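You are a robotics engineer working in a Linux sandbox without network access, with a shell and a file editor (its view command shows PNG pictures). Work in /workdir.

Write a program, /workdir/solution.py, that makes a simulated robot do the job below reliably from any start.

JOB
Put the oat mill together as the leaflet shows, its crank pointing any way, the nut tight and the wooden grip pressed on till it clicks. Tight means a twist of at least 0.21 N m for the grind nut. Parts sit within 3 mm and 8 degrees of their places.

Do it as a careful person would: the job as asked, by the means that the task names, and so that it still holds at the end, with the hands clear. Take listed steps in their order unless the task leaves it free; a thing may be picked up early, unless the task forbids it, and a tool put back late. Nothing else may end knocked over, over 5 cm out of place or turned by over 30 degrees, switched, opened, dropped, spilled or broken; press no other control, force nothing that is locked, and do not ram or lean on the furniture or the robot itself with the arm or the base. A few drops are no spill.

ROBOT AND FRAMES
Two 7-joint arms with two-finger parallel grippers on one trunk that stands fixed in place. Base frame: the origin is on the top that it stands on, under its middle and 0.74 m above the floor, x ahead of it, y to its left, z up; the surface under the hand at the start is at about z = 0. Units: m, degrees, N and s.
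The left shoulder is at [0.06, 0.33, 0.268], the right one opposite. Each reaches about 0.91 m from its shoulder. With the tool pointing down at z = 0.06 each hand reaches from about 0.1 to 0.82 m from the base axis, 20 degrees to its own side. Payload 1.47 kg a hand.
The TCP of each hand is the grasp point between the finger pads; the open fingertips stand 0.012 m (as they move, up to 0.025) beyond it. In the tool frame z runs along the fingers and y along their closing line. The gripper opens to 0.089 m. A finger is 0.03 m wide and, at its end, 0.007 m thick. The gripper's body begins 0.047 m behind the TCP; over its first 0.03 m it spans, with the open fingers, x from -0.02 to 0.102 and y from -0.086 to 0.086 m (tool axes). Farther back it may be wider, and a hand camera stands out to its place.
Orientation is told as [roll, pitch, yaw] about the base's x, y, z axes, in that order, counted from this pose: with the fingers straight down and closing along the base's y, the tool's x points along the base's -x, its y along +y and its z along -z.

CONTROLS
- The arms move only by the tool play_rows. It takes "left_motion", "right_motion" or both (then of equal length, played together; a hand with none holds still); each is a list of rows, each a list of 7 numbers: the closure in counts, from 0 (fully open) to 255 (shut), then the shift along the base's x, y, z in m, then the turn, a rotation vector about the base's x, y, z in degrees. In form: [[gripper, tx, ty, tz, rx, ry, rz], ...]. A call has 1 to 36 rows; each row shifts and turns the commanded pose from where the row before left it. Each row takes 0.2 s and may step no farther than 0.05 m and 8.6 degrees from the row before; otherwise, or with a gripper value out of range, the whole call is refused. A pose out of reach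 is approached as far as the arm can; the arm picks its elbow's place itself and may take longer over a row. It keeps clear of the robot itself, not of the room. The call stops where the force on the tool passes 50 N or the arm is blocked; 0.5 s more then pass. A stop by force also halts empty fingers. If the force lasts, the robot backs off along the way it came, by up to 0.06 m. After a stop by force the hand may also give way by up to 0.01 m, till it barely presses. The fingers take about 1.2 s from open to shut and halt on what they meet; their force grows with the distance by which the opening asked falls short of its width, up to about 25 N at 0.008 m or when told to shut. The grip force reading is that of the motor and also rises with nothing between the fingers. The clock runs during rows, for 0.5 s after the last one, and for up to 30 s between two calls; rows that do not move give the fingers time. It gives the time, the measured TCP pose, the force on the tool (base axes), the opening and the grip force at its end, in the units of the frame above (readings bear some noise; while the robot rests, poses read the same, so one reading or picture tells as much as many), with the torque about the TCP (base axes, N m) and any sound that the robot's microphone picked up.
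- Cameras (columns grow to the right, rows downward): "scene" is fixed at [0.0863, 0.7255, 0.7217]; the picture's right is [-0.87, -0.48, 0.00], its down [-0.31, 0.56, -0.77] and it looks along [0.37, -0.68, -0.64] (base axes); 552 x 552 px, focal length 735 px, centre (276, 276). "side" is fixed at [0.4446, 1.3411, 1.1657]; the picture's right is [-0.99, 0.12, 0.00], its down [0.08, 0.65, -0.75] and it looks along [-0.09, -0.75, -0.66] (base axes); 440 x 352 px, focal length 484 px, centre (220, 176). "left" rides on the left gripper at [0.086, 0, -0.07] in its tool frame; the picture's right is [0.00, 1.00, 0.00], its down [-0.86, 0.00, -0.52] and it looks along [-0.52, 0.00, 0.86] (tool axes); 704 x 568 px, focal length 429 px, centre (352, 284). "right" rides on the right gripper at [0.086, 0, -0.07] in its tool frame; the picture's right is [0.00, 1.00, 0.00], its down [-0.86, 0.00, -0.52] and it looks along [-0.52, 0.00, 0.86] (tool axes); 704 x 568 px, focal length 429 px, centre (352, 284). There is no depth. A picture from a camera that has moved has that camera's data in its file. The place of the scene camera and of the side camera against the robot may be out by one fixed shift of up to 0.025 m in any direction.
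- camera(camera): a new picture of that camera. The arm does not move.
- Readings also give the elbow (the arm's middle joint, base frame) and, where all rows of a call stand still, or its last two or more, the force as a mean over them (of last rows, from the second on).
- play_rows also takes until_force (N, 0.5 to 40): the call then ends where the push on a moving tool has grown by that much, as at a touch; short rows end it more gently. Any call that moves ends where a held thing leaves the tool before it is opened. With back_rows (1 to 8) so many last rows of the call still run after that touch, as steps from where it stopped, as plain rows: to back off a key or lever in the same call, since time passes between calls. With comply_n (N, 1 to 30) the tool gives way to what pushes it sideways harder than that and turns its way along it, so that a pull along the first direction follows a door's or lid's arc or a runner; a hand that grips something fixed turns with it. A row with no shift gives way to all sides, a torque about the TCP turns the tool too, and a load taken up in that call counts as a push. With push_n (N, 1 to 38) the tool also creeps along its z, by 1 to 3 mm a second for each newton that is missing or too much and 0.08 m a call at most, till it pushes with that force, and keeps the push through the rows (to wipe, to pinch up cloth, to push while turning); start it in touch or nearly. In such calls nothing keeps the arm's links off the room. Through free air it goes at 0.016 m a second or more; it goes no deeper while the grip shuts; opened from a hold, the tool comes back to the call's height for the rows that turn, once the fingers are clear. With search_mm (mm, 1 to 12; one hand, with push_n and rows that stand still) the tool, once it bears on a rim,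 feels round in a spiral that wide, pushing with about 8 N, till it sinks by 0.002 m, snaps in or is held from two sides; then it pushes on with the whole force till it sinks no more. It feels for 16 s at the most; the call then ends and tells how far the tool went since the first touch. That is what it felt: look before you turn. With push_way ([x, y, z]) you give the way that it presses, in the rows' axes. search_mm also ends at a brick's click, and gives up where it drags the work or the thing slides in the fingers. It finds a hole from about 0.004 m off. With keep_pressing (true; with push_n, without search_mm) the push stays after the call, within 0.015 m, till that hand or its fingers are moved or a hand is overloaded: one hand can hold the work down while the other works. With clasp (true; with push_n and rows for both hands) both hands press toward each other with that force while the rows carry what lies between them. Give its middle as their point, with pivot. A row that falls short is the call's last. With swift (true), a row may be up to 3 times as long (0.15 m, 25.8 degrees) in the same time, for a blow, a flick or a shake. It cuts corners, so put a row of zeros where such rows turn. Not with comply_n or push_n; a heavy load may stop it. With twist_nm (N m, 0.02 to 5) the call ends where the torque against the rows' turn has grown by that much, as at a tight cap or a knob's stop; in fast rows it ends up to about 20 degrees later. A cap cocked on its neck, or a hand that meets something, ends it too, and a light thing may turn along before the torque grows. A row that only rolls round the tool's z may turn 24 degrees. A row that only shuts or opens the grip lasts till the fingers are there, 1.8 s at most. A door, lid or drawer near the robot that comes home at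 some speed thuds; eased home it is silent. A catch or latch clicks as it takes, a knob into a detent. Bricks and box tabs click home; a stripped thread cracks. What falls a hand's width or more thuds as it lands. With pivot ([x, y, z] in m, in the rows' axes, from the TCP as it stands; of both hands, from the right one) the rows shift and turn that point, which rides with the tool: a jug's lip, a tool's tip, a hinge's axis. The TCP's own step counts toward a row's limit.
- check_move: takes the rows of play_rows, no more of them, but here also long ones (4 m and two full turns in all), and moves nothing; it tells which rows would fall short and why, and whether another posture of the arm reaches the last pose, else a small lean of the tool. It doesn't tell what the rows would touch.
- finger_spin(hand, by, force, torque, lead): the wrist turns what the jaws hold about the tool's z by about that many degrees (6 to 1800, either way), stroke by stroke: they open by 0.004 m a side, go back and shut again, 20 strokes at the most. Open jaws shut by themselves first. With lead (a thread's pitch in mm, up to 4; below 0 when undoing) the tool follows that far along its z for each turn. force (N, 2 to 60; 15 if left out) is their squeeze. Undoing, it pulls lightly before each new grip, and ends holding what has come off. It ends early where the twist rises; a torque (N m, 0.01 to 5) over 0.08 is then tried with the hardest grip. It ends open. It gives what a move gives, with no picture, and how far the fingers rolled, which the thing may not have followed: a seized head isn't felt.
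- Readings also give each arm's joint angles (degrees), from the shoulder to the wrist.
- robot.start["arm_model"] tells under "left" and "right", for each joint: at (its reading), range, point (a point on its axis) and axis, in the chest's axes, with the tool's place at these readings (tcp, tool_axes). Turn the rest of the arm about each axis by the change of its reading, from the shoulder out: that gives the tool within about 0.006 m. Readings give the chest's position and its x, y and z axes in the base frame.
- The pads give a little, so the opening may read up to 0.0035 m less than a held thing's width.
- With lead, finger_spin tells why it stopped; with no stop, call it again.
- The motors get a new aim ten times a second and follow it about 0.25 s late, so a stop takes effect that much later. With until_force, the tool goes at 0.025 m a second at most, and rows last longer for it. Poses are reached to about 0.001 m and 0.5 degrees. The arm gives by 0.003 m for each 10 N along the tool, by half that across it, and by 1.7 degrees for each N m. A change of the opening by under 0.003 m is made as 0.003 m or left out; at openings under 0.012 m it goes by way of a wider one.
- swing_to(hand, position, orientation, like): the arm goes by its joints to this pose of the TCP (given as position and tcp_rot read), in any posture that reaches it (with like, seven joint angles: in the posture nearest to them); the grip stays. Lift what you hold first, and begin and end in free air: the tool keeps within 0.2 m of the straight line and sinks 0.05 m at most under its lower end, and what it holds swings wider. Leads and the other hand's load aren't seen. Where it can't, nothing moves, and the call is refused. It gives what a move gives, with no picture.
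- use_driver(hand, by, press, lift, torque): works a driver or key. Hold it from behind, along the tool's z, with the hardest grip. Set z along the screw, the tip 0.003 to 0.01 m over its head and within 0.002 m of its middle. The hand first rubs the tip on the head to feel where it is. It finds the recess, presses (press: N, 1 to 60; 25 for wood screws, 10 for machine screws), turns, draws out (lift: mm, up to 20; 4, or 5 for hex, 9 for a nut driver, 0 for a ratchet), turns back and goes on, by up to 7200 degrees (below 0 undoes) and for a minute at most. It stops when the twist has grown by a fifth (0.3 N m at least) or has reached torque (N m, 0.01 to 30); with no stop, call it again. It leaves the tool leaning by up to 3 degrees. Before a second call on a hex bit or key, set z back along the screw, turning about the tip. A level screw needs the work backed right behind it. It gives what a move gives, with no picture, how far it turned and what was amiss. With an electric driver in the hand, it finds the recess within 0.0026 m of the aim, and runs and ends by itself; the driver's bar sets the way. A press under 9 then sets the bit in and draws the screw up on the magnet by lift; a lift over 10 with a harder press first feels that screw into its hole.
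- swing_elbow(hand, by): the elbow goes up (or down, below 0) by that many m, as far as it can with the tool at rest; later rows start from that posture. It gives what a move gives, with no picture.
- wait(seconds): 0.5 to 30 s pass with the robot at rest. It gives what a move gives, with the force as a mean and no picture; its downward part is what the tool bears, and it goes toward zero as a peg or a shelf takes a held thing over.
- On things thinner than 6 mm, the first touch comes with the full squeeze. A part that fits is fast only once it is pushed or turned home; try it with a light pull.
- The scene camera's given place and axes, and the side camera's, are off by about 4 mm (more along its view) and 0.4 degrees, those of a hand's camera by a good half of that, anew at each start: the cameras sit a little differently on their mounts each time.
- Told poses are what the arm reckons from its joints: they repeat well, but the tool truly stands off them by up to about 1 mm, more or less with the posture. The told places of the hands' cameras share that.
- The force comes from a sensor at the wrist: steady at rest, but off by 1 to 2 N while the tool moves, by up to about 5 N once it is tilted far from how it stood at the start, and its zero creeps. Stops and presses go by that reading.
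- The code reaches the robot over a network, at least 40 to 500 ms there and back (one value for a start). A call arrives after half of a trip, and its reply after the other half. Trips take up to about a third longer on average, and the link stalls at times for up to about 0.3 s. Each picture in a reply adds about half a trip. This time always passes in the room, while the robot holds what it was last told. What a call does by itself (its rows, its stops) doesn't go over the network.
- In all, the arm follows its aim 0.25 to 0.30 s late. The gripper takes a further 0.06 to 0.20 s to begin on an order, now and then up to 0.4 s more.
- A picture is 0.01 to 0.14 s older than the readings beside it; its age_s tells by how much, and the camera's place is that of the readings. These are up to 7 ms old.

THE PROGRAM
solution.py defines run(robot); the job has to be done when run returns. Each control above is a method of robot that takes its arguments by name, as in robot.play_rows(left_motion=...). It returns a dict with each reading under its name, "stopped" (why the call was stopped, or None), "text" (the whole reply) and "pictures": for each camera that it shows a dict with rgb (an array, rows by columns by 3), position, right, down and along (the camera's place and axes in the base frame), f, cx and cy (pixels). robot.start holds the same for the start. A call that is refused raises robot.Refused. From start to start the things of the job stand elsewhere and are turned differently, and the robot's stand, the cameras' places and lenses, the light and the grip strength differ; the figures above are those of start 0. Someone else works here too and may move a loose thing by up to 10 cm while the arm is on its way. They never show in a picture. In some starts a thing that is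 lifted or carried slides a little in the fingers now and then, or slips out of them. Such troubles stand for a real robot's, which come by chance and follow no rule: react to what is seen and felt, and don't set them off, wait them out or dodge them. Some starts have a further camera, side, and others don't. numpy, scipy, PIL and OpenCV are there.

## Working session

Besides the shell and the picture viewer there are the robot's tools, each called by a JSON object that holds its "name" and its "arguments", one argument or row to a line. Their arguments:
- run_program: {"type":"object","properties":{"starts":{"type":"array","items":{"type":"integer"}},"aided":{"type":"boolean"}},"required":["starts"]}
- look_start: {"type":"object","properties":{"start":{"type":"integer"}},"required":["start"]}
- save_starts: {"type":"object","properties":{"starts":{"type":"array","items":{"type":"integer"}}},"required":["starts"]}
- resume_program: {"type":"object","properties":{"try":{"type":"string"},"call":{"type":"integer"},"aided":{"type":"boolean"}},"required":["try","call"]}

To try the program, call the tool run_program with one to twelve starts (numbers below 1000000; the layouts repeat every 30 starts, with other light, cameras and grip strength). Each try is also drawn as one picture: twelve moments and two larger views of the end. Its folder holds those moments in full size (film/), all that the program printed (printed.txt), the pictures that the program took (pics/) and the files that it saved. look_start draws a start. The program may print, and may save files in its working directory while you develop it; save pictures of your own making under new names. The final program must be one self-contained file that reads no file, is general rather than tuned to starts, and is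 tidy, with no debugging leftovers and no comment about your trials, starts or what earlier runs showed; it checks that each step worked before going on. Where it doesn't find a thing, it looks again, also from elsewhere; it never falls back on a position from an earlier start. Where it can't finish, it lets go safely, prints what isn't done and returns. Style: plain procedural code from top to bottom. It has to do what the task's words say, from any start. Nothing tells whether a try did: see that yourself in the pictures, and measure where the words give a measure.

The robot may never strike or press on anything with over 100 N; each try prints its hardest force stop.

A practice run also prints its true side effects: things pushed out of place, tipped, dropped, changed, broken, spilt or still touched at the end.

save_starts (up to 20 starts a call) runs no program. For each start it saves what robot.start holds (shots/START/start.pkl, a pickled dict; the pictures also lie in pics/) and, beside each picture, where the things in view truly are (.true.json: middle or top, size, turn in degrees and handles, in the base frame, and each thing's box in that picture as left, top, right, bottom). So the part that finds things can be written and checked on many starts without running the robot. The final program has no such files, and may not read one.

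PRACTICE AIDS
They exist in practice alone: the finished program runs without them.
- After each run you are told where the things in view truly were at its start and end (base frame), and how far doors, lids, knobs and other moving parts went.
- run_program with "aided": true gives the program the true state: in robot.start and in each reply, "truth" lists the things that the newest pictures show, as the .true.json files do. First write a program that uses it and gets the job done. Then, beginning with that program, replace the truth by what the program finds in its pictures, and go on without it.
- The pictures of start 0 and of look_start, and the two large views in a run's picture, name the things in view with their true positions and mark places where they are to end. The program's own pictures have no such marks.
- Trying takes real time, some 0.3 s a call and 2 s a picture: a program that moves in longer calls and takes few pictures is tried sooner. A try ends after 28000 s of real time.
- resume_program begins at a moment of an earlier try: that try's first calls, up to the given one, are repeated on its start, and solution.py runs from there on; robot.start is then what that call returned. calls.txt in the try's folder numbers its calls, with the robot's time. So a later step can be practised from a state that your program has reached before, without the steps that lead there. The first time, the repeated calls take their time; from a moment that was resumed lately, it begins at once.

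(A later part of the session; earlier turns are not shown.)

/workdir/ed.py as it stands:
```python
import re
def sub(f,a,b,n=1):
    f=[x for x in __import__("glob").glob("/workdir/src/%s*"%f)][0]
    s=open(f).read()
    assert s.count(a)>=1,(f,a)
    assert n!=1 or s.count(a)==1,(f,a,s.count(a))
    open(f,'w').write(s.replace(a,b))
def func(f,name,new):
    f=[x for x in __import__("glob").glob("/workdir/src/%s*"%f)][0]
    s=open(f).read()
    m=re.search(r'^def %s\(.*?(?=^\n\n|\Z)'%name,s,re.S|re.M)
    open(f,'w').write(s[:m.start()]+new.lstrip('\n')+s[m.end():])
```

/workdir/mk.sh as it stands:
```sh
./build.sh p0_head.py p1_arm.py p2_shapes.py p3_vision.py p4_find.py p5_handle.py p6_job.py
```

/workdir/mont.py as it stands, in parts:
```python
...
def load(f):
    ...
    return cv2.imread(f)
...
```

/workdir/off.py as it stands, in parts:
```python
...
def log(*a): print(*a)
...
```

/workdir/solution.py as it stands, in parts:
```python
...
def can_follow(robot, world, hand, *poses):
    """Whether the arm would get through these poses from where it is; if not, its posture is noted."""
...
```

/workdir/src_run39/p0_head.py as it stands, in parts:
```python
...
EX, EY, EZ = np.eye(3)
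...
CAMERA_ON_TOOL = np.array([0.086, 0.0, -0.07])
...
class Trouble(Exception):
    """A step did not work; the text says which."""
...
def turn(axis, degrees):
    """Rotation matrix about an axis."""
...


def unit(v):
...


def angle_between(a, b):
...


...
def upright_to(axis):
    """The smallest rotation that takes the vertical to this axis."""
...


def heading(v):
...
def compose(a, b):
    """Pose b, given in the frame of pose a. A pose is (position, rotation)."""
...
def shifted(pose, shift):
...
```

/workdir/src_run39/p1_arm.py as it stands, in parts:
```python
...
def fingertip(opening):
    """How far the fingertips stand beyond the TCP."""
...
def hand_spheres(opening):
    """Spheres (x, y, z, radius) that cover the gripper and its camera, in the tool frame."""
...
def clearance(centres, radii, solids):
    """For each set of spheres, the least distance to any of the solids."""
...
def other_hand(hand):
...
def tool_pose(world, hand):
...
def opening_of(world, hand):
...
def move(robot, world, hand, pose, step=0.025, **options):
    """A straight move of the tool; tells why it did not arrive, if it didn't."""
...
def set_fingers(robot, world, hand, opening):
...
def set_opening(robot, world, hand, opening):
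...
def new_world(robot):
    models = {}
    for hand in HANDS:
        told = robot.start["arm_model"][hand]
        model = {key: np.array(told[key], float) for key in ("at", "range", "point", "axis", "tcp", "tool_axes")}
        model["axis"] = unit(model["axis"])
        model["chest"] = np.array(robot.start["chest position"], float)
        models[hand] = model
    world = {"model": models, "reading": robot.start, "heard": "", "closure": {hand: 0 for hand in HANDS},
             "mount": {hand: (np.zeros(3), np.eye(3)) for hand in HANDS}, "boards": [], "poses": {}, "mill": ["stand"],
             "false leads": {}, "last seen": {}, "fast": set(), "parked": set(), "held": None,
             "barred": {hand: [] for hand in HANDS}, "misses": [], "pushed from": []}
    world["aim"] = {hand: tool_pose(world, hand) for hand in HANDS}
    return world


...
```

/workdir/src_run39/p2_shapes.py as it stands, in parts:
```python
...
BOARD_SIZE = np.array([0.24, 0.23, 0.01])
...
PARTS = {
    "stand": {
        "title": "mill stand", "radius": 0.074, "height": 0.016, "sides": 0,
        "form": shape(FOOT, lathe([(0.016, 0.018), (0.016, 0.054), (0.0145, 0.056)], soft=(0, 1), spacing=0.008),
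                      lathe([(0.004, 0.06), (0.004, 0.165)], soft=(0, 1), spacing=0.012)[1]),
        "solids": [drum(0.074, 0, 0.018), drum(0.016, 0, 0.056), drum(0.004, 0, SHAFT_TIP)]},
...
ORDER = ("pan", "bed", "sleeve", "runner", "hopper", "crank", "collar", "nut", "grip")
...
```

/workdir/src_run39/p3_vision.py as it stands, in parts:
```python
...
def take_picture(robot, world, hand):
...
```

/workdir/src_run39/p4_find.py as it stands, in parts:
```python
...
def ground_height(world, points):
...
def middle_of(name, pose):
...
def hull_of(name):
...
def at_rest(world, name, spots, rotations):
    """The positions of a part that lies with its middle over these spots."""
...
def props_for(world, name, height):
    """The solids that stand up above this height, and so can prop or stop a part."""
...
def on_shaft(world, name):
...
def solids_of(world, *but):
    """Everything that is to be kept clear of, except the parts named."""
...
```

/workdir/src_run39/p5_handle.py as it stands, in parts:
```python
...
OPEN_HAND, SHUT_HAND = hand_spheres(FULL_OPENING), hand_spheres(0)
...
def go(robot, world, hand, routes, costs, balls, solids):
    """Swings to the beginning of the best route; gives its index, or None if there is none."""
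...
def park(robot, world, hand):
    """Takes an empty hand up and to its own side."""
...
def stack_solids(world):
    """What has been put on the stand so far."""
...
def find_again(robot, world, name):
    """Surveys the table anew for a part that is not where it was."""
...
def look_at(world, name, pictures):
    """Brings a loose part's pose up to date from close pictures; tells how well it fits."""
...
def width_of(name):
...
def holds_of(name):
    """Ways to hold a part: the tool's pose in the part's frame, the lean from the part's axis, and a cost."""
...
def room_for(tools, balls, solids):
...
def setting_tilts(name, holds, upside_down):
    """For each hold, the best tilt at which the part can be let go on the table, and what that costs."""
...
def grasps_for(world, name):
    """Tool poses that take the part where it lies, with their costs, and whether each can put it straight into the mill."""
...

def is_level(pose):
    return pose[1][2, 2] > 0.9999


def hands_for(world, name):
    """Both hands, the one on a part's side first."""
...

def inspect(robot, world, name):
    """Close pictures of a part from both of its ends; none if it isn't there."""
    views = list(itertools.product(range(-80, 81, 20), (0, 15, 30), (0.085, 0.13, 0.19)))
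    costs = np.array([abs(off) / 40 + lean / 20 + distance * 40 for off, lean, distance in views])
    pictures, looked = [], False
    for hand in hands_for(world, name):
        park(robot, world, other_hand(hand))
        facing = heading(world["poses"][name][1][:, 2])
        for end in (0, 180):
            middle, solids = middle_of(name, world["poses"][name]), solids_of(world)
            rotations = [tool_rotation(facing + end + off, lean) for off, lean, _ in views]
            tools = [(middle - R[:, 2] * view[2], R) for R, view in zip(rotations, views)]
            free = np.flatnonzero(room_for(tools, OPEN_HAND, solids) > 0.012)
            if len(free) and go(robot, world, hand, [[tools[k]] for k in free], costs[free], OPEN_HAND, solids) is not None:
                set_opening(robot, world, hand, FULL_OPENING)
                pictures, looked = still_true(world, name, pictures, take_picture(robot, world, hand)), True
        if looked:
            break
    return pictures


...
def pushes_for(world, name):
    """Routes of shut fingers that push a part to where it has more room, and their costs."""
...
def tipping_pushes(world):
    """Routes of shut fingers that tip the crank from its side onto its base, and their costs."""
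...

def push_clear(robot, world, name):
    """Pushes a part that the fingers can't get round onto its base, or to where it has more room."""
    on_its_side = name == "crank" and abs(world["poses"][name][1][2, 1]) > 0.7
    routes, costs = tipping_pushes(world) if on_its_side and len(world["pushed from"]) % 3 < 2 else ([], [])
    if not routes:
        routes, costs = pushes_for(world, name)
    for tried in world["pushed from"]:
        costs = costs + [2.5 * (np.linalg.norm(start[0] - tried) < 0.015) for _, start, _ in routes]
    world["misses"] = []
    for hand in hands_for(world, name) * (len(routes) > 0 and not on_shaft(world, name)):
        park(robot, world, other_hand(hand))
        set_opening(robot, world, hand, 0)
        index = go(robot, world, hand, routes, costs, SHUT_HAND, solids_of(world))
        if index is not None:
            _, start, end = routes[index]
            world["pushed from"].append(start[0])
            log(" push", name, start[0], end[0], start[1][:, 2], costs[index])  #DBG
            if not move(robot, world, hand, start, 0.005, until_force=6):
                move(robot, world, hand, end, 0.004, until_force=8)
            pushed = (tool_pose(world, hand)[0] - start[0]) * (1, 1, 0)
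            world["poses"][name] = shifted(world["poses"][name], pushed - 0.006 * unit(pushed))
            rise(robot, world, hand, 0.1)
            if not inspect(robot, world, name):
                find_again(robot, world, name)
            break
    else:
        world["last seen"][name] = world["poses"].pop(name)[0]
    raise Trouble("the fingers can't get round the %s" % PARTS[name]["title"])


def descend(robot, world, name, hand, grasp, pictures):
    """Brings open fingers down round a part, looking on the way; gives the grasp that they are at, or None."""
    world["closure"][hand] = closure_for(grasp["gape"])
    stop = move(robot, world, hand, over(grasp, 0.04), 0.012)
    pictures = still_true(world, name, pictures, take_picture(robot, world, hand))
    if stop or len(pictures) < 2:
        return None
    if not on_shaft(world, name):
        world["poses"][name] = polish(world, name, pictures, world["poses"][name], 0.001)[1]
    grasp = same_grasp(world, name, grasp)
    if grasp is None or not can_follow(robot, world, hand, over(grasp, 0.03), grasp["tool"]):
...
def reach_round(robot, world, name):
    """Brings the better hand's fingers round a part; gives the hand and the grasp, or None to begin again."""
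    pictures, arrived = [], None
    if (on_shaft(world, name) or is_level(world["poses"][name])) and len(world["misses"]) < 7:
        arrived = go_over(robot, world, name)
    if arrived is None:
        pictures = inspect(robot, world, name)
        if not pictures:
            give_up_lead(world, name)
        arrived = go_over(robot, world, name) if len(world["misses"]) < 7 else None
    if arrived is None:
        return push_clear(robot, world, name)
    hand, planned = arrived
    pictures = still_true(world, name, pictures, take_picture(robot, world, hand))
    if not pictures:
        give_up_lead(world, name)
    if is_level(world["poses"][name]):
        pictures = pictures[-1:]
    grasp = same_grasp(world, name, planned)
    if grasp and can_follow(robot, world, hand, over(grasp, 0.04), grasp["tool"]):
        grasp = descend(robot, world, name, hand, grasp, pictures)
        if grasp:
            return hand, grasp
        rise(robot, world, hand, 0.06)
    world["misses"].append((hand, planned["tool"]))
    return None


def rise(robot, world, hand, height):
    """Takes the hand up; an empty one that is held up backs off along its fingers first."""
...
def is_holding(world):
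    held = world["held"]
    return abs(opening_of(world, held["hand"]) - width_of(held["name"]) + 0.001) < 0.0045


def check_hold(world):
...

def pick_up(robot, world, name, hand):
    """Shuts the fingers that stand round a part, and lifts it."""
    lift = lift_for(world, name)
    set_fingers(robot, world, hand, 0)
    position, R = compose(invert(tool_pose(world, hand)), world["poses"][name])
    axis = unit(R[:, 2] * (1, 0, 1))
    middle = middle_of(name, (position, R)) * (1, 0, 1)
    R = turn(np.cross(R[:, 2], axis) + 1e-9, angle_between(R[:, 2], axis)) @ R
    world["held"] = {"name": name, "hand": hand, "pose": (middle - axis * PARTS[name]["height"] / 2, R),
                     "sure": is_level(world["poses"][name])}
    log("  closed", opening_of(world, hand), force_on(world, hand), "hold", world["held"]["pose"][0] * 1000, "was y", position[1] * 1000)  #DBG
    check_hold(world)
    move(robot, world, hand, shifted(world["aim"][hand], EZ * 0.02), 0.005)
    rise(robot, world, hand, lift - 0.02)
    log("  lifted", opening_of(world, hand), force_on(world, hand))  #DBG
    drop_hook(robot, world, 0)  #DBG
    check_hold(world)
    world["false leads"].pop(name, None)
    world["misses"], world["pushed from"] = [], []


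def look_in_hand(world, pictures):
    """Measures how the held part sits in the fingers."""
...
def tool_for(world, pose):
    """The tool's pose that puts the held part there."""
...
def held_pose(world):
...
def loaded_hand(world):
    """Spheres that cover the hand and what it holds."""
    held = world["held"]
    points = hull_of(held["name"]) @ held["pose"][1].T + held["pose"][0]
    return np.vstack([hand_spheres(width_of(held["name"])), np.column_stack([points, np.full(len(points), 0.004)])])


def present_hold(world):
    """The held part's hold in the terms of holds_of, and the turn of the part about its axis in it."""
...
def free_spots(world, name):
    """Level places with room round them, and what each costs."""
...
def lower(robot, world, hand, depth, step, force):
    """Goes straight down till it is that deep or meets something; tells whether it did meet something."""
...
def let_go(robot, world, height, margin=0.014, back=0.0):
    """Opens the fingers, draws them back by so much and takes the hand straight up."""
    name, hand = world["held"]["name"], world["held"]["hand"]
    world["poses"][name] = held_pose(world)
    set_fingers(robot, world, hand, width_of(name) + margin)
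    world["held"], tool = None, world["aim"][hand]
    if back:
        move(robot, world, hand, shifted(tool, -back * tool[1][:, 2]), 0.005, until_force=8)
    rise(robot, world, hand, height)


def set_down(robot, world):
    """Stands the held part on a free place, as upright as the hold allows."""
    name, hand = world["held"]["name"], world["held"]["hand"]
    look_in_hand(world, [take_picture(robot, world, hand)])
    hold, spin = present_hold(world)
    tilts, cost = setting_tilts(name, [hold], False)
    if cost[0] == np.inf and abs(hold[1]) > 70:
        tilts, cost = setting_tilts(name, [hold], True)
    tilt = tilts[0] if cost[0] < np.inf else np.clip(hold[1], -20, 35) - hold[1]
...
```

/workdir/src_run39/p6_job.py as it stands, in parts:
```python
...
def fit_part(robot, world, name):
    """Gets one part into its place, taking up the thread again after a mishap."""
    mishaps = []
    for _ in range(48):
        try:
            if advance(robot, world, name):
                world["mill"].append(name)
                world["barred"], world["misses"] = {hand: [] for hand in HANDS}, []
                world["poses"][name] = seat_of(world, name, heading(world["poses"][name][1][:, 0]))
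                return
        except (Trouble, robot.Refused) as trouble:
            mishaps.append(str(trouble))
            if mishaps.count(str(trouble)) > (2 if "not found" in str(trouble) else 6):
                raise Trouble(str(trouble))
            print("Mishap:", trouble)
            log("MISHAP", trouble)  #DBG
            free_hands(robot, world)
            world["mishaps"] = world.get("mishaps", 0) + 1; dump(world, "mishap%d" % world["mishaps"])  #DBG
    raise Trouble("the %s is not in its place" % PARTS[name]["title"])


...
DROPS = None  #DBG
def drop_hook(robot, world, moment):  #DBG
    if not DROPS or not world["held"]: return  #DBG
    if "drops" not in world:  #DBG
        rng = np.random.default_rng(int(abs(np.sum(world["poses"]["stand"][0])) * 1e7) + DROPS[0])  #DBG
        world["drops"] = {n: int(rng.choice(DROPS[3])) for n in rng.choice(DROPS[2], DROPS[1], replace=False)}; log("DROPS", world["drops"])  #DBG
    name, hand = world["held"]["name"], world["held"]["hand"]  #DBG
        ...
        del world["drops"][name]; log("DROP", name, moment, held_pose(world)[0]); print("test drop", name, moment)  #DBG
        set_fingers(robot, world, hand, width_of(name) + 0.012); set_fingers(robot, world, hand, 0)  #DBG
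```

```bash
cd /workdir && cat > e9.py <<'E'
from ed import *
func('p5','push_clear','''
def push_clear(robot, world, name):
    """Pushes a part onto its base, or to where it has more room; tells whether there was a way to."""
    on_its_side = name == "crank" and abs(world["poses"][name][1][2, 1]) > 0.7
    routes, costs = tipping_pushes(world) if on_its_side and len(world["tried from"]) % 3 < 2 else ([], [])
    if not routes:
        routes, costs = pushes_for(world, name)
    for tried in world["tried from"]:
        costs = costs + [2.5 * (np.linalg.norm(start[0] - tried) < 0.015) for _, start, _ in routes]
    hand, route = go_with_either(robot, world, name, routes, costs, 0)
    if hand:
        _, start, end = route
        log(" push", name, start[0], end[0], start[1][:, 2])  #DBG
        if not move(robot, world, hand, start, 0.005, until_force=6):
            move(robot, world, hand, end, 0.004, until_force=8)
        pushed = (tool_pose(world, hand)[0] - start[0]) * (1, 1, 0)
        world["poses"][name] = shifted(world["poses"][name], pushed - 0.006 * unit(pushed))
        rise(robot, world, hand, 0.1)
        if not inspect(robot, world, name):
            find_again(robot, world, name)
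    return hand is not None


def pinches_for(world, name, gape):
    """Routes of open fingers that come down by the two ends of a part that lies on its side, and their costs."""
    pose, radius, height = world["poses"][name], PARTS[name]["radius"], PARTS[name]["height"]
    if abs(pose[1][2, 2]) > 0.55 or name in ("pan", "hopper"):
        return [], []
    routes, costs = [], []
    for sign, lean, reach, aside in itertools.product((-1, 1), range(-40, 41, 10), (0.3, 0, -0.25), (-0.009, 0, 0.009)):
        across = sign * pose[1][:, 2]
        down = unit(across * across[2] - EZ)
        R = np.stack([np.cross(across, down), across, down], 1) @ turn(EY, lean)
        tool = middle_of(name, pose) + R @ (aside, 0, radius * reach - fingertip(height)), R
        routes.append([shifted(tool, -up * R[:, 2]) for up in (0.08, 0.04, 0.02, 0.01, 0)])
        costs.append(abs(lean) / 20 - reach * 4 + abs(aside) * 100)
    room = np.min([room_for([route[k] for route in routes], hand_spheres(gape), solids_of(world)) for k in range(5)]
                  + [room_for([route[-1] for route in routes], hand_spheres(height), solids_of(world, name))], 0)
    fine = np.flatnonzero(room > 0.001)
    return [routes[k] for k in fine], np.array(costs)[fine] + np.maximum(0.004 - room[fine], 0) * 500


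def lift_clear(robot, world, name):
    """Takes a part that lies on its side by its ends and carries it to a free place; tells whether there was a way to."""
    gape = PARTS[name]["height"] + 0.014
    hand, route = go_with_either(robot, world, name, *pinches_for(world, name, gape), gape)
    if hand:
        log(" pinch", name, route[-1][0], route[-1][1][:, 2], middle_of(name, world["poses"][name]))  #DBG
        if move(robot, world, hand, route[1], 0.01) or move(robot, world, hand, route[-1], 0.004, until_force=6):
            move(robot, world, hand, route[0], 0.01)
        else:
            pick_up(robot, world, name, hand, by_ends=True)
            set_down(robot, world)
    return hand is not None


def make_room(robot, world, name):
    """Moves a part that the fingers can't get round: by lifting and by pushing in turn."""
    world["misses"] = []
    ways = (push_clear, lift_clear) if len(world["tried from"]) % 2 else (lift_clear, push_clear)
    if on_shaft(world, name) or not any(way(robot, world, name) for way in ways):
        world["last seen"][name] = world["poses"].pop(name)[0]
    raise Trouble("the fingers can't get round the %s" % PARTS[name]["title"])
''')
sub('p5','def push_clear(','''def go_with_either(robot, world, name, routes, costs, opening):
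    """Swings whichever hand can do it to the beginning of a route at a part; gives that hand and the route."""
    for hand in hands_for(world, name) if routes else ():
        park(robot, world, other_hand(hand))
        set_opening(robot, world, hand, opening)
        index = go(robot, world, hand, routes, costs, hand_spheres(opening), solids_of(world))
        if index is not None:
            world["tried from"].append(routes[index][1][0])
            return hand, routes[index]
    return None, None


def push_clear(''')
sub('p5','return push_clear(robot, world, name)','return make_room(robot, world, name)')
sub('p5','abs(opening_of(world, held["hand"]) - width_of(held["name"]) + 0.001)','abs(opening_of(world, held["hand"]) - held["width"] + 0.001)')
sub('p5','def pick_up(robot, world, name, hand):','def pick_up(robot, world, name, hand, by_ends=False):')
sub('p5','axis = unit(R[:, 2] * (1, 0, 1))','axis = unit(R[:, 2] * (EY if by_ends else EX + EZ))')
sub('p5','''                     "sure": is_level(world["poses"][name])}''','''                     "sure": is_level(world["poses"][name]), "by ends": by_ends,
                     "width": PARTS[name]["height"] if by_ends else width_of(name)}''')
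sub('p5','hand_spheres(width_of(held["name"])), np.column','hand_spheres(held["width"]), np.column')
sub('p5','set_fingers(robot, world, hand, width_of(name) + margin)','set_fingers(robot, world, hand, world["held"]["width"] + margin)')
func('p5','set_down','''
def ways_to_stand(robot, world):
    """The tilts at which the held part can be let go, the best first, and its turn about its own axis for them."""
    held = world["held"]
    name, fingers = held["name"], held["pose"][1][2]
    if held["by ends"]:
        spin = turn(EZ, math.copysign(90, fingers[1]) if name == "crank" else heading(fingers))
        return (55, 63, 90) if PARTS[name]["height"] <= PARTS[name]["radius"] else (90,), spin
    look_in_hand(world, [take_picture(robot, world, held["hand"])])
    hold, spin = present_hold(world)
    tilts, cost = setting_tilts(name, [hold], False)
    if cost[0] == np.inf and abs(hold[1]) > 70:
        tilts, cost = setting_tilts(name, [hold], True)
    return tilts if cost[0] < np.inf else [np.clip(hold[1], -20, 35) - hold[1]], spin


def set_down(robot, world):
    """Stands the held part on a free place, as upright as the hold allows."""
    name, hand, by_ends = (world["held"][key] for key in ("name", "hand", "by ends"))
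    tilts, spin = ways_to_stand(robot, world)
    margin = 0.01 if by_ends else 0.018
    routes, costs, solids, opened = [], [], solids_of(world, name), hand_spheres(world["held"]["width"] + margin)
    for (spot, spot_cost), (rank, tilt) in itertools.product(free_spots(world, name), enumerate(tilts)):
        rotations = np.array([turn(EZ, yaw) @ turn(EY, tilt) @ spin.T for yaw in range(0, 360, 30)])
        tools = [tool_for(world, pose) for pose in zip(at_rest(world, name, np.tile(spot, (12, 1)), rotations), rotations)]
        room = np.min([room_for([shifted(tool, EZ * up) for tool in tools], opened, solids) for up in (0.002, 0.03, 0.06)]
                      + [room_for(tools, loaded_hand(world), props_for(world, name, 1))], 0)
        routes += [[shifted(tool, EZ * up) for up in (0.07, 0.035, 0)] for tool, free in zip(tools, room) if free > 0]
        costs += [spot_cost + 3 * rank] * int(np.sum(room > 0))
    log(" set down", name, "by ends", by_ends, "tilts", tilts, len(routes))  #DBG
    index = go(robot, world, hand, routes, np.array(costs), loaded_hand(world), solids) if routes else None
    if index is None:
        raise Trouble("there is no place for the %s" % PARTS[name]["title"])
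    check_hold(world)
    move(robot, world, hand, shifted(routes[index][-1], EZ * 0.025), 0.015)
    lower(robot, world, hand, 0.02, 0.004, 5) or lower(robot, world, hand, 0.009, 0.001, 3)
    position, R = held_pose(world)
    topples = (by_ends or name == "crank") and 0.15 < R[2, 2] < 0.7
    log("  let go", topples, R[:, 2])  #DBG
    let_go(robot, world, 0.07, margin, 0.075 * topples)
    rested = upright_to(R[:, 2]).T @ R if R[2, 2] > 0.8 or topples else R
    middle = middle_of(name, (position, R)) - R[:, 2] * PARTS[name]["radius"] * topples
    world["poses"][name] = at_rest(world, name, middle[None], rested[None])[0], rested
    look_at(world, name, [take_picture(robot, world, hand)])
''')
sub('p5','''            free = np.flatnonzero(room_for(tools, OPEN_HAND, solids) > 0.012)
            if len(free) and go(robot, world, hand, [[tools[k]] for k in free], costs[free], OPEN_HAND, solids) is not None:''',
'''            free = np.flatnonzero(room_for(tools, OPEN_HAND, solids) > 0.012)
            total = costs + np.maximum(0.012 - sight_past_mill(world, middle, tools), 0) * 300
            if len(free) and go(robot, world, hand, [[tools[k]] for k in free], total[free], OPEN_HAND, solids) is not None:''')
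sub('p5','def inspect(','''def sight_past_mill(world, point, tools):
    """By how much the line from the hand's camera to a point misses the mill, for each pose of the tool."""
    cameras = np.array([position + R @ CAMERA_ON_TOOL for position, R in tools])
    return clearance(point + np.linspace(0.1, 1, 24)[:, None] * (cameras - point)[:, None], 0, stack_solids(world))


def inspect(''')
import glob
for f in glob.glob('src/p*.py'):
    s=open(f).read(); open(f,'w').write(s.replace('"pushed from"','"tried from"'))
sub('p6','''        set_fingers(robot, world, hand, width_of(name) + 0.012); set_fingers(robot, world, hand, 0)  #DBG''','''        if name == "crank" and moment == 0: a = world["aim"][hand]; move(robot, world, hand, (a[0] - 0.02 * EZ, turn(a[1][:, 0], 60 if DROPS[0] % 2 == int(a[0][0] * 1e5) % 2 else -60) @ a[1]), 0.01)  #DBG
        set_fingers(robot, world, hand, width_of(name) + 0.012); set_fingers(robot, world, hand, 0)  #DBG''') if False else None
E
python3 e9.py && ./mk.sh && grep -n "drop_hook" src/*.py | cut -c1-160; cat off.py | head -40; ls runs | tail -45 | tr '\n' ' '
```

```text
src/p1_arm.py:328:            drop_hook(robot, world, 1)  #DBG
src/p5_handle.py:643:    drop_hook(robot, world, 0)  #DBG
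src/p6_job.py:72:        drop_hook(robot, world, 2)  #DBG
src/p6_job.py:337:def drop_hook(robot, world, moment):  #DBG
import sys,glob,pickle
import os
FILES=[f for f in ('p0_head.py','p1_arm.py','p2_shapes.py','p3_vision.py','p4_find.py','p5_handle.py','p6_job.py') if os.path.exists('/workdir/src/'+f)]
src=''.join(open('/workdir/src/'+f).read() for f in FILES)
open('/tmp/all_src.py','w').write(src)
exec(compile(src,'/tmp/all_src.py','exec'))
from mont import mont
def log(*a): print(*a)
np.set_printoptions(precision=4,suppress=True,linewidth=200)
def LP(f):
    p=pickle.load(open(f,'rb')); q=new_picture(p,p['hand'],p['tool'],p['opening']); q['truth']=p['truth']; q['raw']=p['rgb']; q['name']=f; return q
def draw(world,pic,form,pose,im=None,M=None,col=(255,0,0)):
    s=project_shape(world,pic,form,pose[0][None],pose[1][None])
    M=np.array([[1,0,0],[0,1,0.]]) if M is None else M
    for p,ww,nn in zip(s['pixels'][0],s['weights'][0],s['normals'][0]):
        if ww>0.05:
            q=M@[*p,1];t=np.array([nn[1],-nn[0]])*1.5*max(1,M[0,0]**.5)
            cv2.line(im,tuple(((q-t)*16).astype(int).tolist()),tuple(((q+t)*16).astype(int).tolist()),col,1,cv2.LINE_AA,4)
def overlay(world,pic,form,pose,half=None,size=400,others=()):
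    s=project_shape(world,pic,form,pose[0][None],pose[1][None])
    px=s['pixels'][0][s['all'][0]>0]
    lo,hi=px.min(0),px.max(0);c=(lo+hi)/2;half=half or max(hi-lo)/2*1.25+8
    k=size/(2*half)
    M=np.array([[k,0,-k*(c[0]-half)],[0,k,-k*(c[1]-half)]])
    im=cv2.warpAffine(pic['raw'][:,:,::-1],M,(size,size),flags=cv2.INTER_CUBIC)
    draw(world,pic,form,pose,im,M)
    for f,p in others: draw(world,pic,f,p,im,M,(0,200,0))
    return im
SURVEYS=['runs/006_start12','runs/006_start23','runs/007_start20']+sorted(glob.glob('runs/008_*'))
def truth_of(pics):
    T={}
    for p in pics:
        for t in p['truth'] or []: T[t['name']+(str(len(t['size'])and t['foot_top_z'][1]>0.02) if 'board' in t['name'] else '')]=t
    return T
def LS(run,n):
    d=glob.glob('/workdir/runs/%03d_*'%run)[0] if isinstance(run,int) else '/workdir/runs/%03d_start%d'%run if isinstance(run,tuple) else run
    p=pickle.load(open(d+'/s%03d.pkl'%n,'rb')); p['rgb']=cv2.imdecode(p['rgb'],1)
    q=new_picture(p,p['hand'],p['tool'],p['opening']); q['raw']=p['rgb']; q['id']=n
    return q,p['world']
def UP(w):
034_start5 034_start7 035_start1 035_start10 035_start15 035_start21 035_start3 035_start8 036_start10 036_start12 036_start15 036_start27 036_start3 036_start5 037_start12 037_start17 037_start2 037_start22 037_start29 037_start5 037_start9 038_start218 038_start219 038_start220 038_start221 038_start222 038_start223 038_start224 038_start225 039_start226 039_start227 039_start228 039_start229 039_start230 039_start231 039_start232 039_start233 040_start234 040_start235 040_start236 040_start237 040_start238 040_start239 040_start240 040_start241 
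```

```bash
cd /workdir && cat > t_pinch.py <<'E'
exec(open('off.py').read())
import time
for d in sorted(glob.glob('runs/03[3-7]_*')):
    for f in sorted(glob.glob(d+'/world_mishap*.pkl')):
        w=pickle.load(open(f,'rb'))
        name=[n for n in ORDER if n not in w['mill']][0]
        if name in w['poses'] and not w['held'] and abs(w['poses'][name][1][2,2])<0.55:
            t=time.time(); r,c=pinches_for(w,name,PARTS[name]['height']+0.014)
            print(f[5:].replace('/world_',' '),name,middle_of(name,w['poses'][name]).round(3),w['poses'][name][1][2].round(2),'grasps',len(grasps_for(w,name)),'pinches',len(r),round(min(c),1) if len(r) else '',round(time.time()-t,1))
E
python3 t_pinch.py
```

```text
033_start0 mishap1.pkl bed [ 0.224 -0.032  0.028] [1. 0. 0.] grasps 27 pinches 162 -1.2 0.8
033_start0 mishap5.pkl runner [ 0.253 -0.053  0.028] [-0.78 -0.62 -0.  ] grasps 85 pinches 154 -1.2 2.4
033_start6 mishap1.pkl bed [0.202 0.017 0.028] [ 1.   -0.   -0.01] grasps 30 pinches 123 -1.2 0.7
033_start6 mishap2.pkl runner [0.245 0.044 0.028] [ 0.98 -0.2   0.  ] grasps 84 pinches 134 -1.2 1.7
035_start10 mishap2.pkl crank [ 0.39  -0.09   0.022] [-0.22 -0.98 -0.02] grasps 0 pinches 152 -1.2 0.3
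035_start10 mishap3.pkl crank [ 0.361 -0.085  0.016] [-0.12 -0.99  0.01] grasps 0 pinches 128 -1.2 0.3
035_start10 mishap4.pkl crank [ 0.335 -0.092  0.016] [-0.07 -1.   -0.  ] grasps 0 pinches 141 -1.2 0.3
035_start10 mishap5.pkl crank [ 0.308 -0.099  0.016] [ 0.09 -1.    0.02] grasps 0 pinches 143 -1.2 0.4
035_start10 mishap6.pkl crank [ 0.307 -0.097  0.016] [-0.11 -0.99 -0.01] grasps 0 pinches 146 -1.2 0.3
035_start10 mishap7.pkl crank [ 0.306 -0.096  0.016] [ 0.02 -1.   -0.  ] grasps 0 pinches 147 -1.2 0.3
035_start8 mishap4.pkl nut [ 0.222 -0.162  0.035] [-1.    0.    0.03] grasps 0 pinches 0  0.4
035_start8 mishap8.pkl nut [ 0.22  -0.144  0.035] [-0.9  -0.05  0.44] grasps 0 pinches 0  0.6
037_start17 mishap3.pkl crank [0.187 0.29  0.025] [-0.25 -0.97  0.07] grasps 0 pinches 51 -0.7 0.3
037_start17 mishap4.pkl crank [0.194 0.292 0.028] [-0.31 -0.95  0.03] grasps 0 pinches 56 -0.7 0.3
037_start17 mishap5.pkl crank [0.208 0.296 0.016] [-0.13 -0.99 -0.11] grasps 0 pinches 34 -0.4 0.3
037_start17 mishap6.pkl crank [0.223 0.297 0.019] [-0.11 -0.99  0.11] grasps 0 pinches 59 -1.2 0.3
037_start17 mishap7.pkl crank [0.173 0.291 0.02 ] [-0.21 -0.98 -0.08] grasps 0 pinches 24 0.8 0.3
037_start17 mishap8.pkl crank [0.221 0.296 0.028] [-0.23 -0.97  0.  ] grasps 0 pinches 79 -1.2 0.3
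```

```bash
cd /workdir && cat > t_pan.py <<'E'
exec(open('off.py').read())
w=pickle.load(open('runs/035_start8/world_mishap4.pkl','rb'))
c=w['poses']['stand'][0]; print('stand',c,'crank',heading(w['poses']['crank'][1][:,0]))
for k in (4,8):
    v=pickle.load(open('runs/035_start8/world_mishap%d.pkl'%k,'rb')); p=v['poses']['nut']; m=middle_of('nut',p)-c
    print(k,np.hypot(*m[:2]).round(3),round(heading(m)),round(heading(p[1][:,2])))
old=setting_tilts
for name in ('collar','nut','grip'):
  for r in (0.036,0.044,0.05):
    out=[]
    for label,R in (('flat',np.eye(3)),('over',turn(EX,180)),('out',turn(EY,90)),('in',turn(EY,-90)),('tang',turn(EX,90)),('diag',turn(EZ,45)@turn(EX,90))):
        ang=heading(w['poses']['crank'][1][:,0])+100
        R=turn(EZ,ang)@R
        w['poses'][name]=at_rest(w,name,(c+turn(EZ,ang)[:,0]*r)[None],R[None])[0],R
        setting_tilts=old; a=len(grasps_for(w,name))
        setting_tilts=lambda n,h,u: old(n,h,True); b=len(grasps_for(w,name))
        out.append('%s %d/%d/%d'%(label,a,b,len(pinches_for(w,name,PARTS[name]['height']+0.014)[0])))
    print(name,r,' | '.join(out))
  del w['poses'][name]
E
python3 t_pan.py
```

```text
stand [ 0.2008 -0.1165 -0.    ] crank -28.827666512600466
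4 0.051 -65 -65
8 0.034 -54 -143
collar 0.036 flat 0/0/0 | over 0/0/0 | out 0/0/0 | in 0/0/0 | tang 0/0/2 | diag 0/0/0
collar 0.044 flat 0/0/0 | over 0/0/0 | out 0/0/0 | in 0/0/0 | tang 0/0/0 | diag 0/0/0
collar 0.05 flat 0/0/0 | over 0/0/0 | out 0/0/0 | in 0/0/0 | tang 0/0/0 | diag 0/0/0Traceback (most recent call last):
  File "/workdir/t_pan.py", line 15, in <module>
    setting_tilts=old; a=len(grasps_for(w,name))
                             ~~~~~~~~~~^^^^^^^^
  File "/tmp/all_src.py", line 1546, in grasps_for
    options = [option for way in poses if len(poses) == 1 or way[1][2, 2] > -0.5 for option in holds_at(world, name, way)]
                                                                                               ~~~~~~~~^^^^^^^^^^^^^^^^^^
  File "/tmp/all_src.py", line 1522, in holds_at
    fitting = fitting_costs(world, name, holds)
  File "/tmp/all_src.py", line 1483, in fitting_costs
    world["poses"][below])]
    ~~~~~~~~~~~~~~^^^^^^^
KeyError: 'collar'
```

```bash
cd /workdir && cat > t_pan.py <<'E'
exec(open('off.py').read())
import time
w=pickle.load(open('runs/035_start8/world_mishap4.pkl','rb'))
c=w['poses']['stand'][0]
def any_pinch(world,name):
    pose=world['poses'][name]; part=PARTS[name]; radius,low,high=part['held']
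    hull=hull_of(name)@pose[1].T+pose[0]
    others=solids_of(world,name); allsol=solids_of(world)
    props=props_for(world,name,1)
    res=[]
    for by_ends in (True,False):
        width=part['height'] if by_ends else 2*radius
        acr=[pose[1][:,2]*s for s in (-1,1)] if by_ends else [pose[1]@turn(EZ,a)[:,0] for a in range(0,360,15)]
        centre=middle_of(name,pose) if by_ends else pose[0]+pose[1][:,2]*(low+high)/2
        tools=[]
        for across in acr:
            if abs(across[2])>0.55: continue
            down=unit(across*across[2]-EZ)
            for lean,reach,aside in itertools.product(range(-40,41,5),(0.005,0.002,-0.001),(-0.011,-0.006,0,0.006,0.011)):
                R=np.stack([np.cross(across,down),across,down],1)@turn(EY,lean)
                tools.append((centre+R@(aside,0,reach-fingertip(width)),R))
        if not tools: res.append('-'); continue
        room=np.minimum(room_for(tools,hand_spheres(width),others),room_for(tools,hand_spheres(width+0.008),others))
        res.append('%.1f'%(room.max()*1000))
    return '/'.join(res)
keep=dict(w['poses'])
for name in ('collar','nut','grip'):
  w['poses']=dict(keep); w['poses'].pop('nut')
  for r in (0.036,0.044):
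    out=[]
    for label,R in (('flat',np.eye(3)),('over',turn(EX,180)),('out',turn(EY,90)),('in',turn(EY,-90)),('tang',turn(EX,90)),('diag',turn(EZ,45)@turn(EX,90))):
        ang=heading(w['poses']['crank'][1][:,0])+100
        R=turn(EZ,ang)@R
        w['poses'][name]=at_rest(w,name,(c+turn(EZ,ang)[:,0]*r)[None],R[None])[0],R
        out.append('%s %s'%(label,any_pinch(w,name)))
    print(name,r,' | '.join(out))
E
time python3 t_pan.py
```

```text
collar 0.036 flat -/2.1 | over -/2.1 | out -3.0/1.9 | in -3.0/1.9 | tang 1.9/-5.2 | diag -2.5/-3.7
collar 0.044 flat -/1.6 | over -/1.6 | out -5.4/2.1 | in -5.4/2.1 | tang 1.8/-3.5 | diag -2.4/-2.9
nut 0.036 flat -/2.0 | over -/2.3 | out -5.2/2.8 | in -5.2/2.1 | tang 2.2/-5.8 | diag -3.7/-2.7
nut 0.044 flat -/2.2 | over -/0.4 | out -5.1/2.3 | in -5.1/2.3 | tang 1.6/-2.8 | diag -3.3/-1.2
grip 0.036 flat -/2.5 | over -/2.1 | out -8.3/2.5 | in -8.3/2.4 | tang 2.2/-5.5 | diag -4.1/-2.5
grip 0.044 flat -/1.8 | over -/2.3 | out -3.1/0.4 | in -3.1/2.5 | tang 2.7/-3.1 | diag -2.8/-2.7
real	0m30.917s
user	0m29.567s
sys	0m1.536s
```

```bash
cd /workdir && cat > e10.py <<'E'
from ed import *
func('p5','pinches_for','''
def end_holds(name):
    """Ways to hold a part by its two ends, in the terms of holds_of."""
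    radius, height, holds = PARTS[name]["radius"], PARTS[name]["height"], []
    for sign, reach, aside in itertools.product((-1, 1), (0.3, 0, -0.25), (-0.01, -0.005, 0, 0.005, 0.01)):
        R = np.stack([sign * EY, sign * EZ, EX], 1)
        position = EZ * height / 2 + R @ (aside, 0, radius * reach - fingertip(height))
        holds.append(((position, R), 90, abs(aside) * 100 - reach * 4))
    return holds * (name not in ("pan", "hopper"))


def pinches_for(world, name, holds, width, gape):
    """Routes along the fingers to those holds by which a part can be drawn out of where it lies, and their costs."""
    position, R = world["poses"][name]
    frames = [(position, R @ turn(EZ, spin)) for spin in range(0, 360, 90 if name == "sleeve" else 10)]
    options = [(compose(frame, hold), cost) for frame in frames for hold, _, cost in holds
               if frame[1][2] @ hold[1][:, 2] < -0.7 and abs(frame[1][2] @ hold[1][:, 1]) < 0.55]
    costs = np.array([cost + (1 + tool[1][2, 2]) * 8 for tool, cost in options])
    tools = [tool for tool, _ in options]
    for opening, back, but in [(width, 0, [name])] + [(gape, back, []) for back in (0, 0.01, 0.02, 0.04, 0.08)]:
        room = room_for([drawn_back(tool, back) for tool in tools], hand_spheres(opening), solids_of(world, *but))
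        fine = np.flatnonzero(room > 0.0008)
        tools, costs = [tools[k] for k in fine], (costs + np.maximum(0.003 - room, 0) * 200)[fine]
    hull, props, best = hull_of(name) @ R.T + position, props_for(world, name, 1), {}
    for k in np.argsort(costs):
        best.setdefault(tools[k][1].round(3).tobytes(), k)
    for k in best.values():
        sweep = clearance(hull - np.linspace(0.005, 0.08, 12)[:, None, None] * tools[k][1][:, 2], 0, props)
        costs[k] += max(-sweep.min(), 0) * 1000
    return [[drawn_back(tools[k], back) for back in (0.08, 0.04, 0)] for k in best.values()], costs[list(best.values())]
''')
func('p5','lift_clear','''
def lift_clear(robot, world, name):
    """Takes a part by any hold that there is and carries it to a free place; tells whether there was a way to."""
    for by_ends, margin in itertools.product((True, False), (0.014, 0.008)):
        holds, width = (end_holds(name), PARTS[name]["height"]) if by_ends else (holds_of(name), width_of(name))
        routes, costs = pinches_for(world, name, holds, width, width + margin)
        hand, route = go_with_either(robot, world, name, routes, costs, width + margin)
        if hand:
            break
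    else:
        return False
    log(" pinch", name, by_ends, margin, route[-1][0], route[-1][1][:, 2], middle_of(name, world["poses"][name]))  #DBG
    if move(robot, world, hand, route[1], 0.01) or move(robot, world, hand, route[2], 0.004, until_force=6):
        log("  pinch stopped", tool_pose(world, hand)[0] - route[2][0])  #DBG
        move(robot, world, hand, route[0], 0.01)
    else:
        pick_up(robot, world, name, hand, by_ends, -route[2][1][:, 2])
        set_down(robot, world)
    return True
''')
func('p5','make_room','''
def make_room(robot, world, name):
    """Moves a part that the fingers can't get round: by lifting and by pushing in turn."""
    position, R = world["poses"][name]
    hard_to_push = abs(R[2, 2]) < 0.55 or ground_height(world, position[None])[0] > BOARD_SIZE[2]
    lift_first = len(world["tried from"]) % 2 == 0 if hard_to_push else len(world["tried from"]) % 3 == 2
    ways = (lift_clear, push_clear) if lift_first else (push_clear, lift_clear)
    world["misses"] = []
    if on_shaft(world, name) or not any(way(robot, world, name) for way in ways):
        world["last seen"][name] = world["poses"].pop(name)[0]
    raise Trouble("the fingers can't get round the %s" % PARTS[name]["title"])
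''')
sub('p5','def is_level(','''def drawn_back(tool, distance):
    return shifted(tool, -distance * tool[1][:, 2])


def is_level(''')
sub('p5','shifted(tool, -back * tool[1][:, 2])','drawn_back(tool, back)')
sub('p5','def pick_up(robot, world, name, hand, by_ends=False):','def pick_up(robot, world, name, hand, by_ends=False, way=EZ):')
sub('p5','''    move(robot, world, hand, shifted(world["aim"][hand], EZ * 0.02), 0.005)
    rise(robot, world, hand, lift - 0.02)''','''    move(robot, world, hand, shifted(world["aim"][hand], way * 0.02), 0.005)
    move(robot, world, hand, shifted(world["aim"][hand], way * (lift - 0.02)), 0.012)''')
sub('p6','> (2 if "not found" in str(trouble) else 6)','> (2 if "not found" in str(trouble) else 9)')
sub('p6','for _ in range(48):','for _ in range(64):')
E
python3 e10.py && cat > t_pan.py <<'E'
exec(open('off.py').read())
import time
w=pickle.load(open('runs/035_start8/world_mishap4.pkl','rb'))
c=w['poses']['stand'][0]
def first(w,name):
    t=time.time()
    for by_ends, margin in itertools.product((True, False), (0.014, 0.008)):
        holds, width = (end_holds(name), PARTS[name]["height"]) if by_ends else (holds_of(name), width_of(name))
        routes, costs = pinches_for(w, name, holds, width, width + margin)
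        if routes: return '%s%d n%d c%.1f l%d %.0fs'%('E' if by_ends else 'D',margin*1000,len(routes),costs.min(),angle_between(routes[np.argmin(costs)][0][1][:,2],-EZ),time.time()-t)
    return 'none'
keep=dict(w['poses'])
for name in ('collar','nut','grip'):
  w['poses']=dict(keep); w['poses'].pop('nut')
  for r in (0.036,0.044,0.14):
    out=[]
    for label,R in (('flat',np.eye(3)),('over',turn(EX,180)),('out',turn(EY,90)),('tang',turn(EX,90)),('diag',turn(EZ,25)@turn(EX,90))):
        ang=heading(w['poses']['crank'][1][:,0])+100
        R=turn(EZ,ang)@R
        w['poses'][name]=at_rest(w,name,(c+turn(EZ,ang)[:,0]*r)[None],R[None])[0],R
        out.append('%s %s'%(label,first(w,name)))
    print(name,r,' | '.join(out))
w=pickle.load(open('runs/037_start17/world_mishap7.pkl','rb')); print(first(w,'crank'))
E
python3 t_pan.py
```

```text
collar 0.036 flat D14 n1 c6.5 l29 3s | over D14 n1 c6.5 l29 1s | out D14 n3 c3.4 l29 0s | tang E14 n1 c0.6 l19 0s | diag none
collar 0.044 flat D8 n1 c5.1 l19 5s | over D8 n1 c5.1 l20 3s | out D14 n1 c4.2 l19 0s | tang E14 n1 c3.5 l30 0s | diag none
collar 0.14 flat D14 n519 c2.4 l0 4s | over D14 n285 c2.4 l0 2s | out E14 n18 c-1.2 l0 0s | tang E14 n12 c-1.2 l0 0s | diag E14 n14 c-1.2 l0 0s
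nut 0.036 flat D14 n3 c3.5 l29 3s | over D8 n2 c4.3 l20 3s | out D14 n2 c2.2 l19 1s | tang E14 n3 c0.6 l19 0s | diag none
nut 0.044 flat D14 n1 c4.6 l19 3s | over none | out D14 n1 c3.4 l19 0s | tang E14 n1 c2.7 l30 0s | diag none
nut 0.14 flat D14 n520 c1.1 l0 7s | over D14 n285 c1.7 l0 2s | out E14 n18 c-1.2 l0 0s | tang E14 n12 c-1.2 l0 0s | diag E14 n15 c-1.2 l0 0s
grip 0.036 flat D14 n3 c2.9 l19 3s | over D8 n3 c2.9 l29 3s | out D14 n3 c3.7 l29 1s | tang E14 n3 c1.7 l19 0s | diag none
grip 0.044 flat D14 n6 c2.9 l25 3s | over D14 n1 c3.9 l20 2s | out D8 n1 c4.4 l19 1s | tang E8 n1 c1.6 l19 0s | diag none
grip 0.14 flat D14 n529 c0.5 l0 15s | over D14 n287 c0.7 l0 5s | out E14 n18 c-1.2 l0 0s | tang E14 n12 c-1.2 l0 0s | diag E14 n14 c-1.2 l0 0s
E14 n5 c-0.2 l22 0s
```

```bash
cd /workdir && cat > src/x_drop.py <<'E'

def drop_hook(robot, world, moment):
    if not world["held"]: return
    world.setdefault("drops", {"crank": 0, "collar": 2, "nut": 2, "grip": 2})
    name, hand = world["held"]["name"], world["held"]["hand"]
    if world["drops"].get(name) == moment:
        del world["drops"][name]
        a = world["aim"][hand]
        if name == "crank":
            for roll in (60, -60):
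                to = (a[0] - 0.015 * EZ, turn(held_pose(world)[1][:, 0], roll) @ a[1])
                if room_for([to], OPEN_HAND, solids_of(world, name))[0] > 0.005 and can_follow(robot, world, hand, to):
                    move(robot, world, hand, to, 0.01); break
        else:
            out = (held_pose(world)[0] - world["poses"]["stand"][0]) * (1, 1, 0)
            if name == "grip": out = turn(EZ, 70) @ world["poses"]["crank"][1][:, 0]
            to = shifted(a, (world["poses"]["stand"][0] + unit(out) * 0.045 - held_pose(world)[0]) * (1, 1, 0))
            move(robot, world, hand, to, 0.01)
            for down in (0.06, 0.045, 0.03, 0.015):
                if room_for([shifted(to, -EZ * d) for d in np.linspace(0, down, 6)], hand_spheres(width_of(name) + 0.012), solids_of(world, name)).min() > 0.001:
                    move(robot, world, hand, shifted(to, -EZ * down), 0.006, until_force=4); break
        log("DROP", name, moment, held_pose(world)[0]); print("test drop", name, moment)
        set_fingers(robot, world, hand, width_of(name) + 0.012)
        move(robot, world, hand, drawn_back(world["aim"][hand], 0.04), 0.03)
        move(robot, world, hand, (world["aim"][hand][0] * (1, 1, 0) + EZ * (a[0][2] + 0.01), a[1]), 0.02)
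        set_fingers(robot, world, hand, 0)
E
./mk.sh && cat src/x_drop.py >> solution.py && python3 -c "import ast;ast.parse(open('solution.py').read())"
```

```text
(no output)
```

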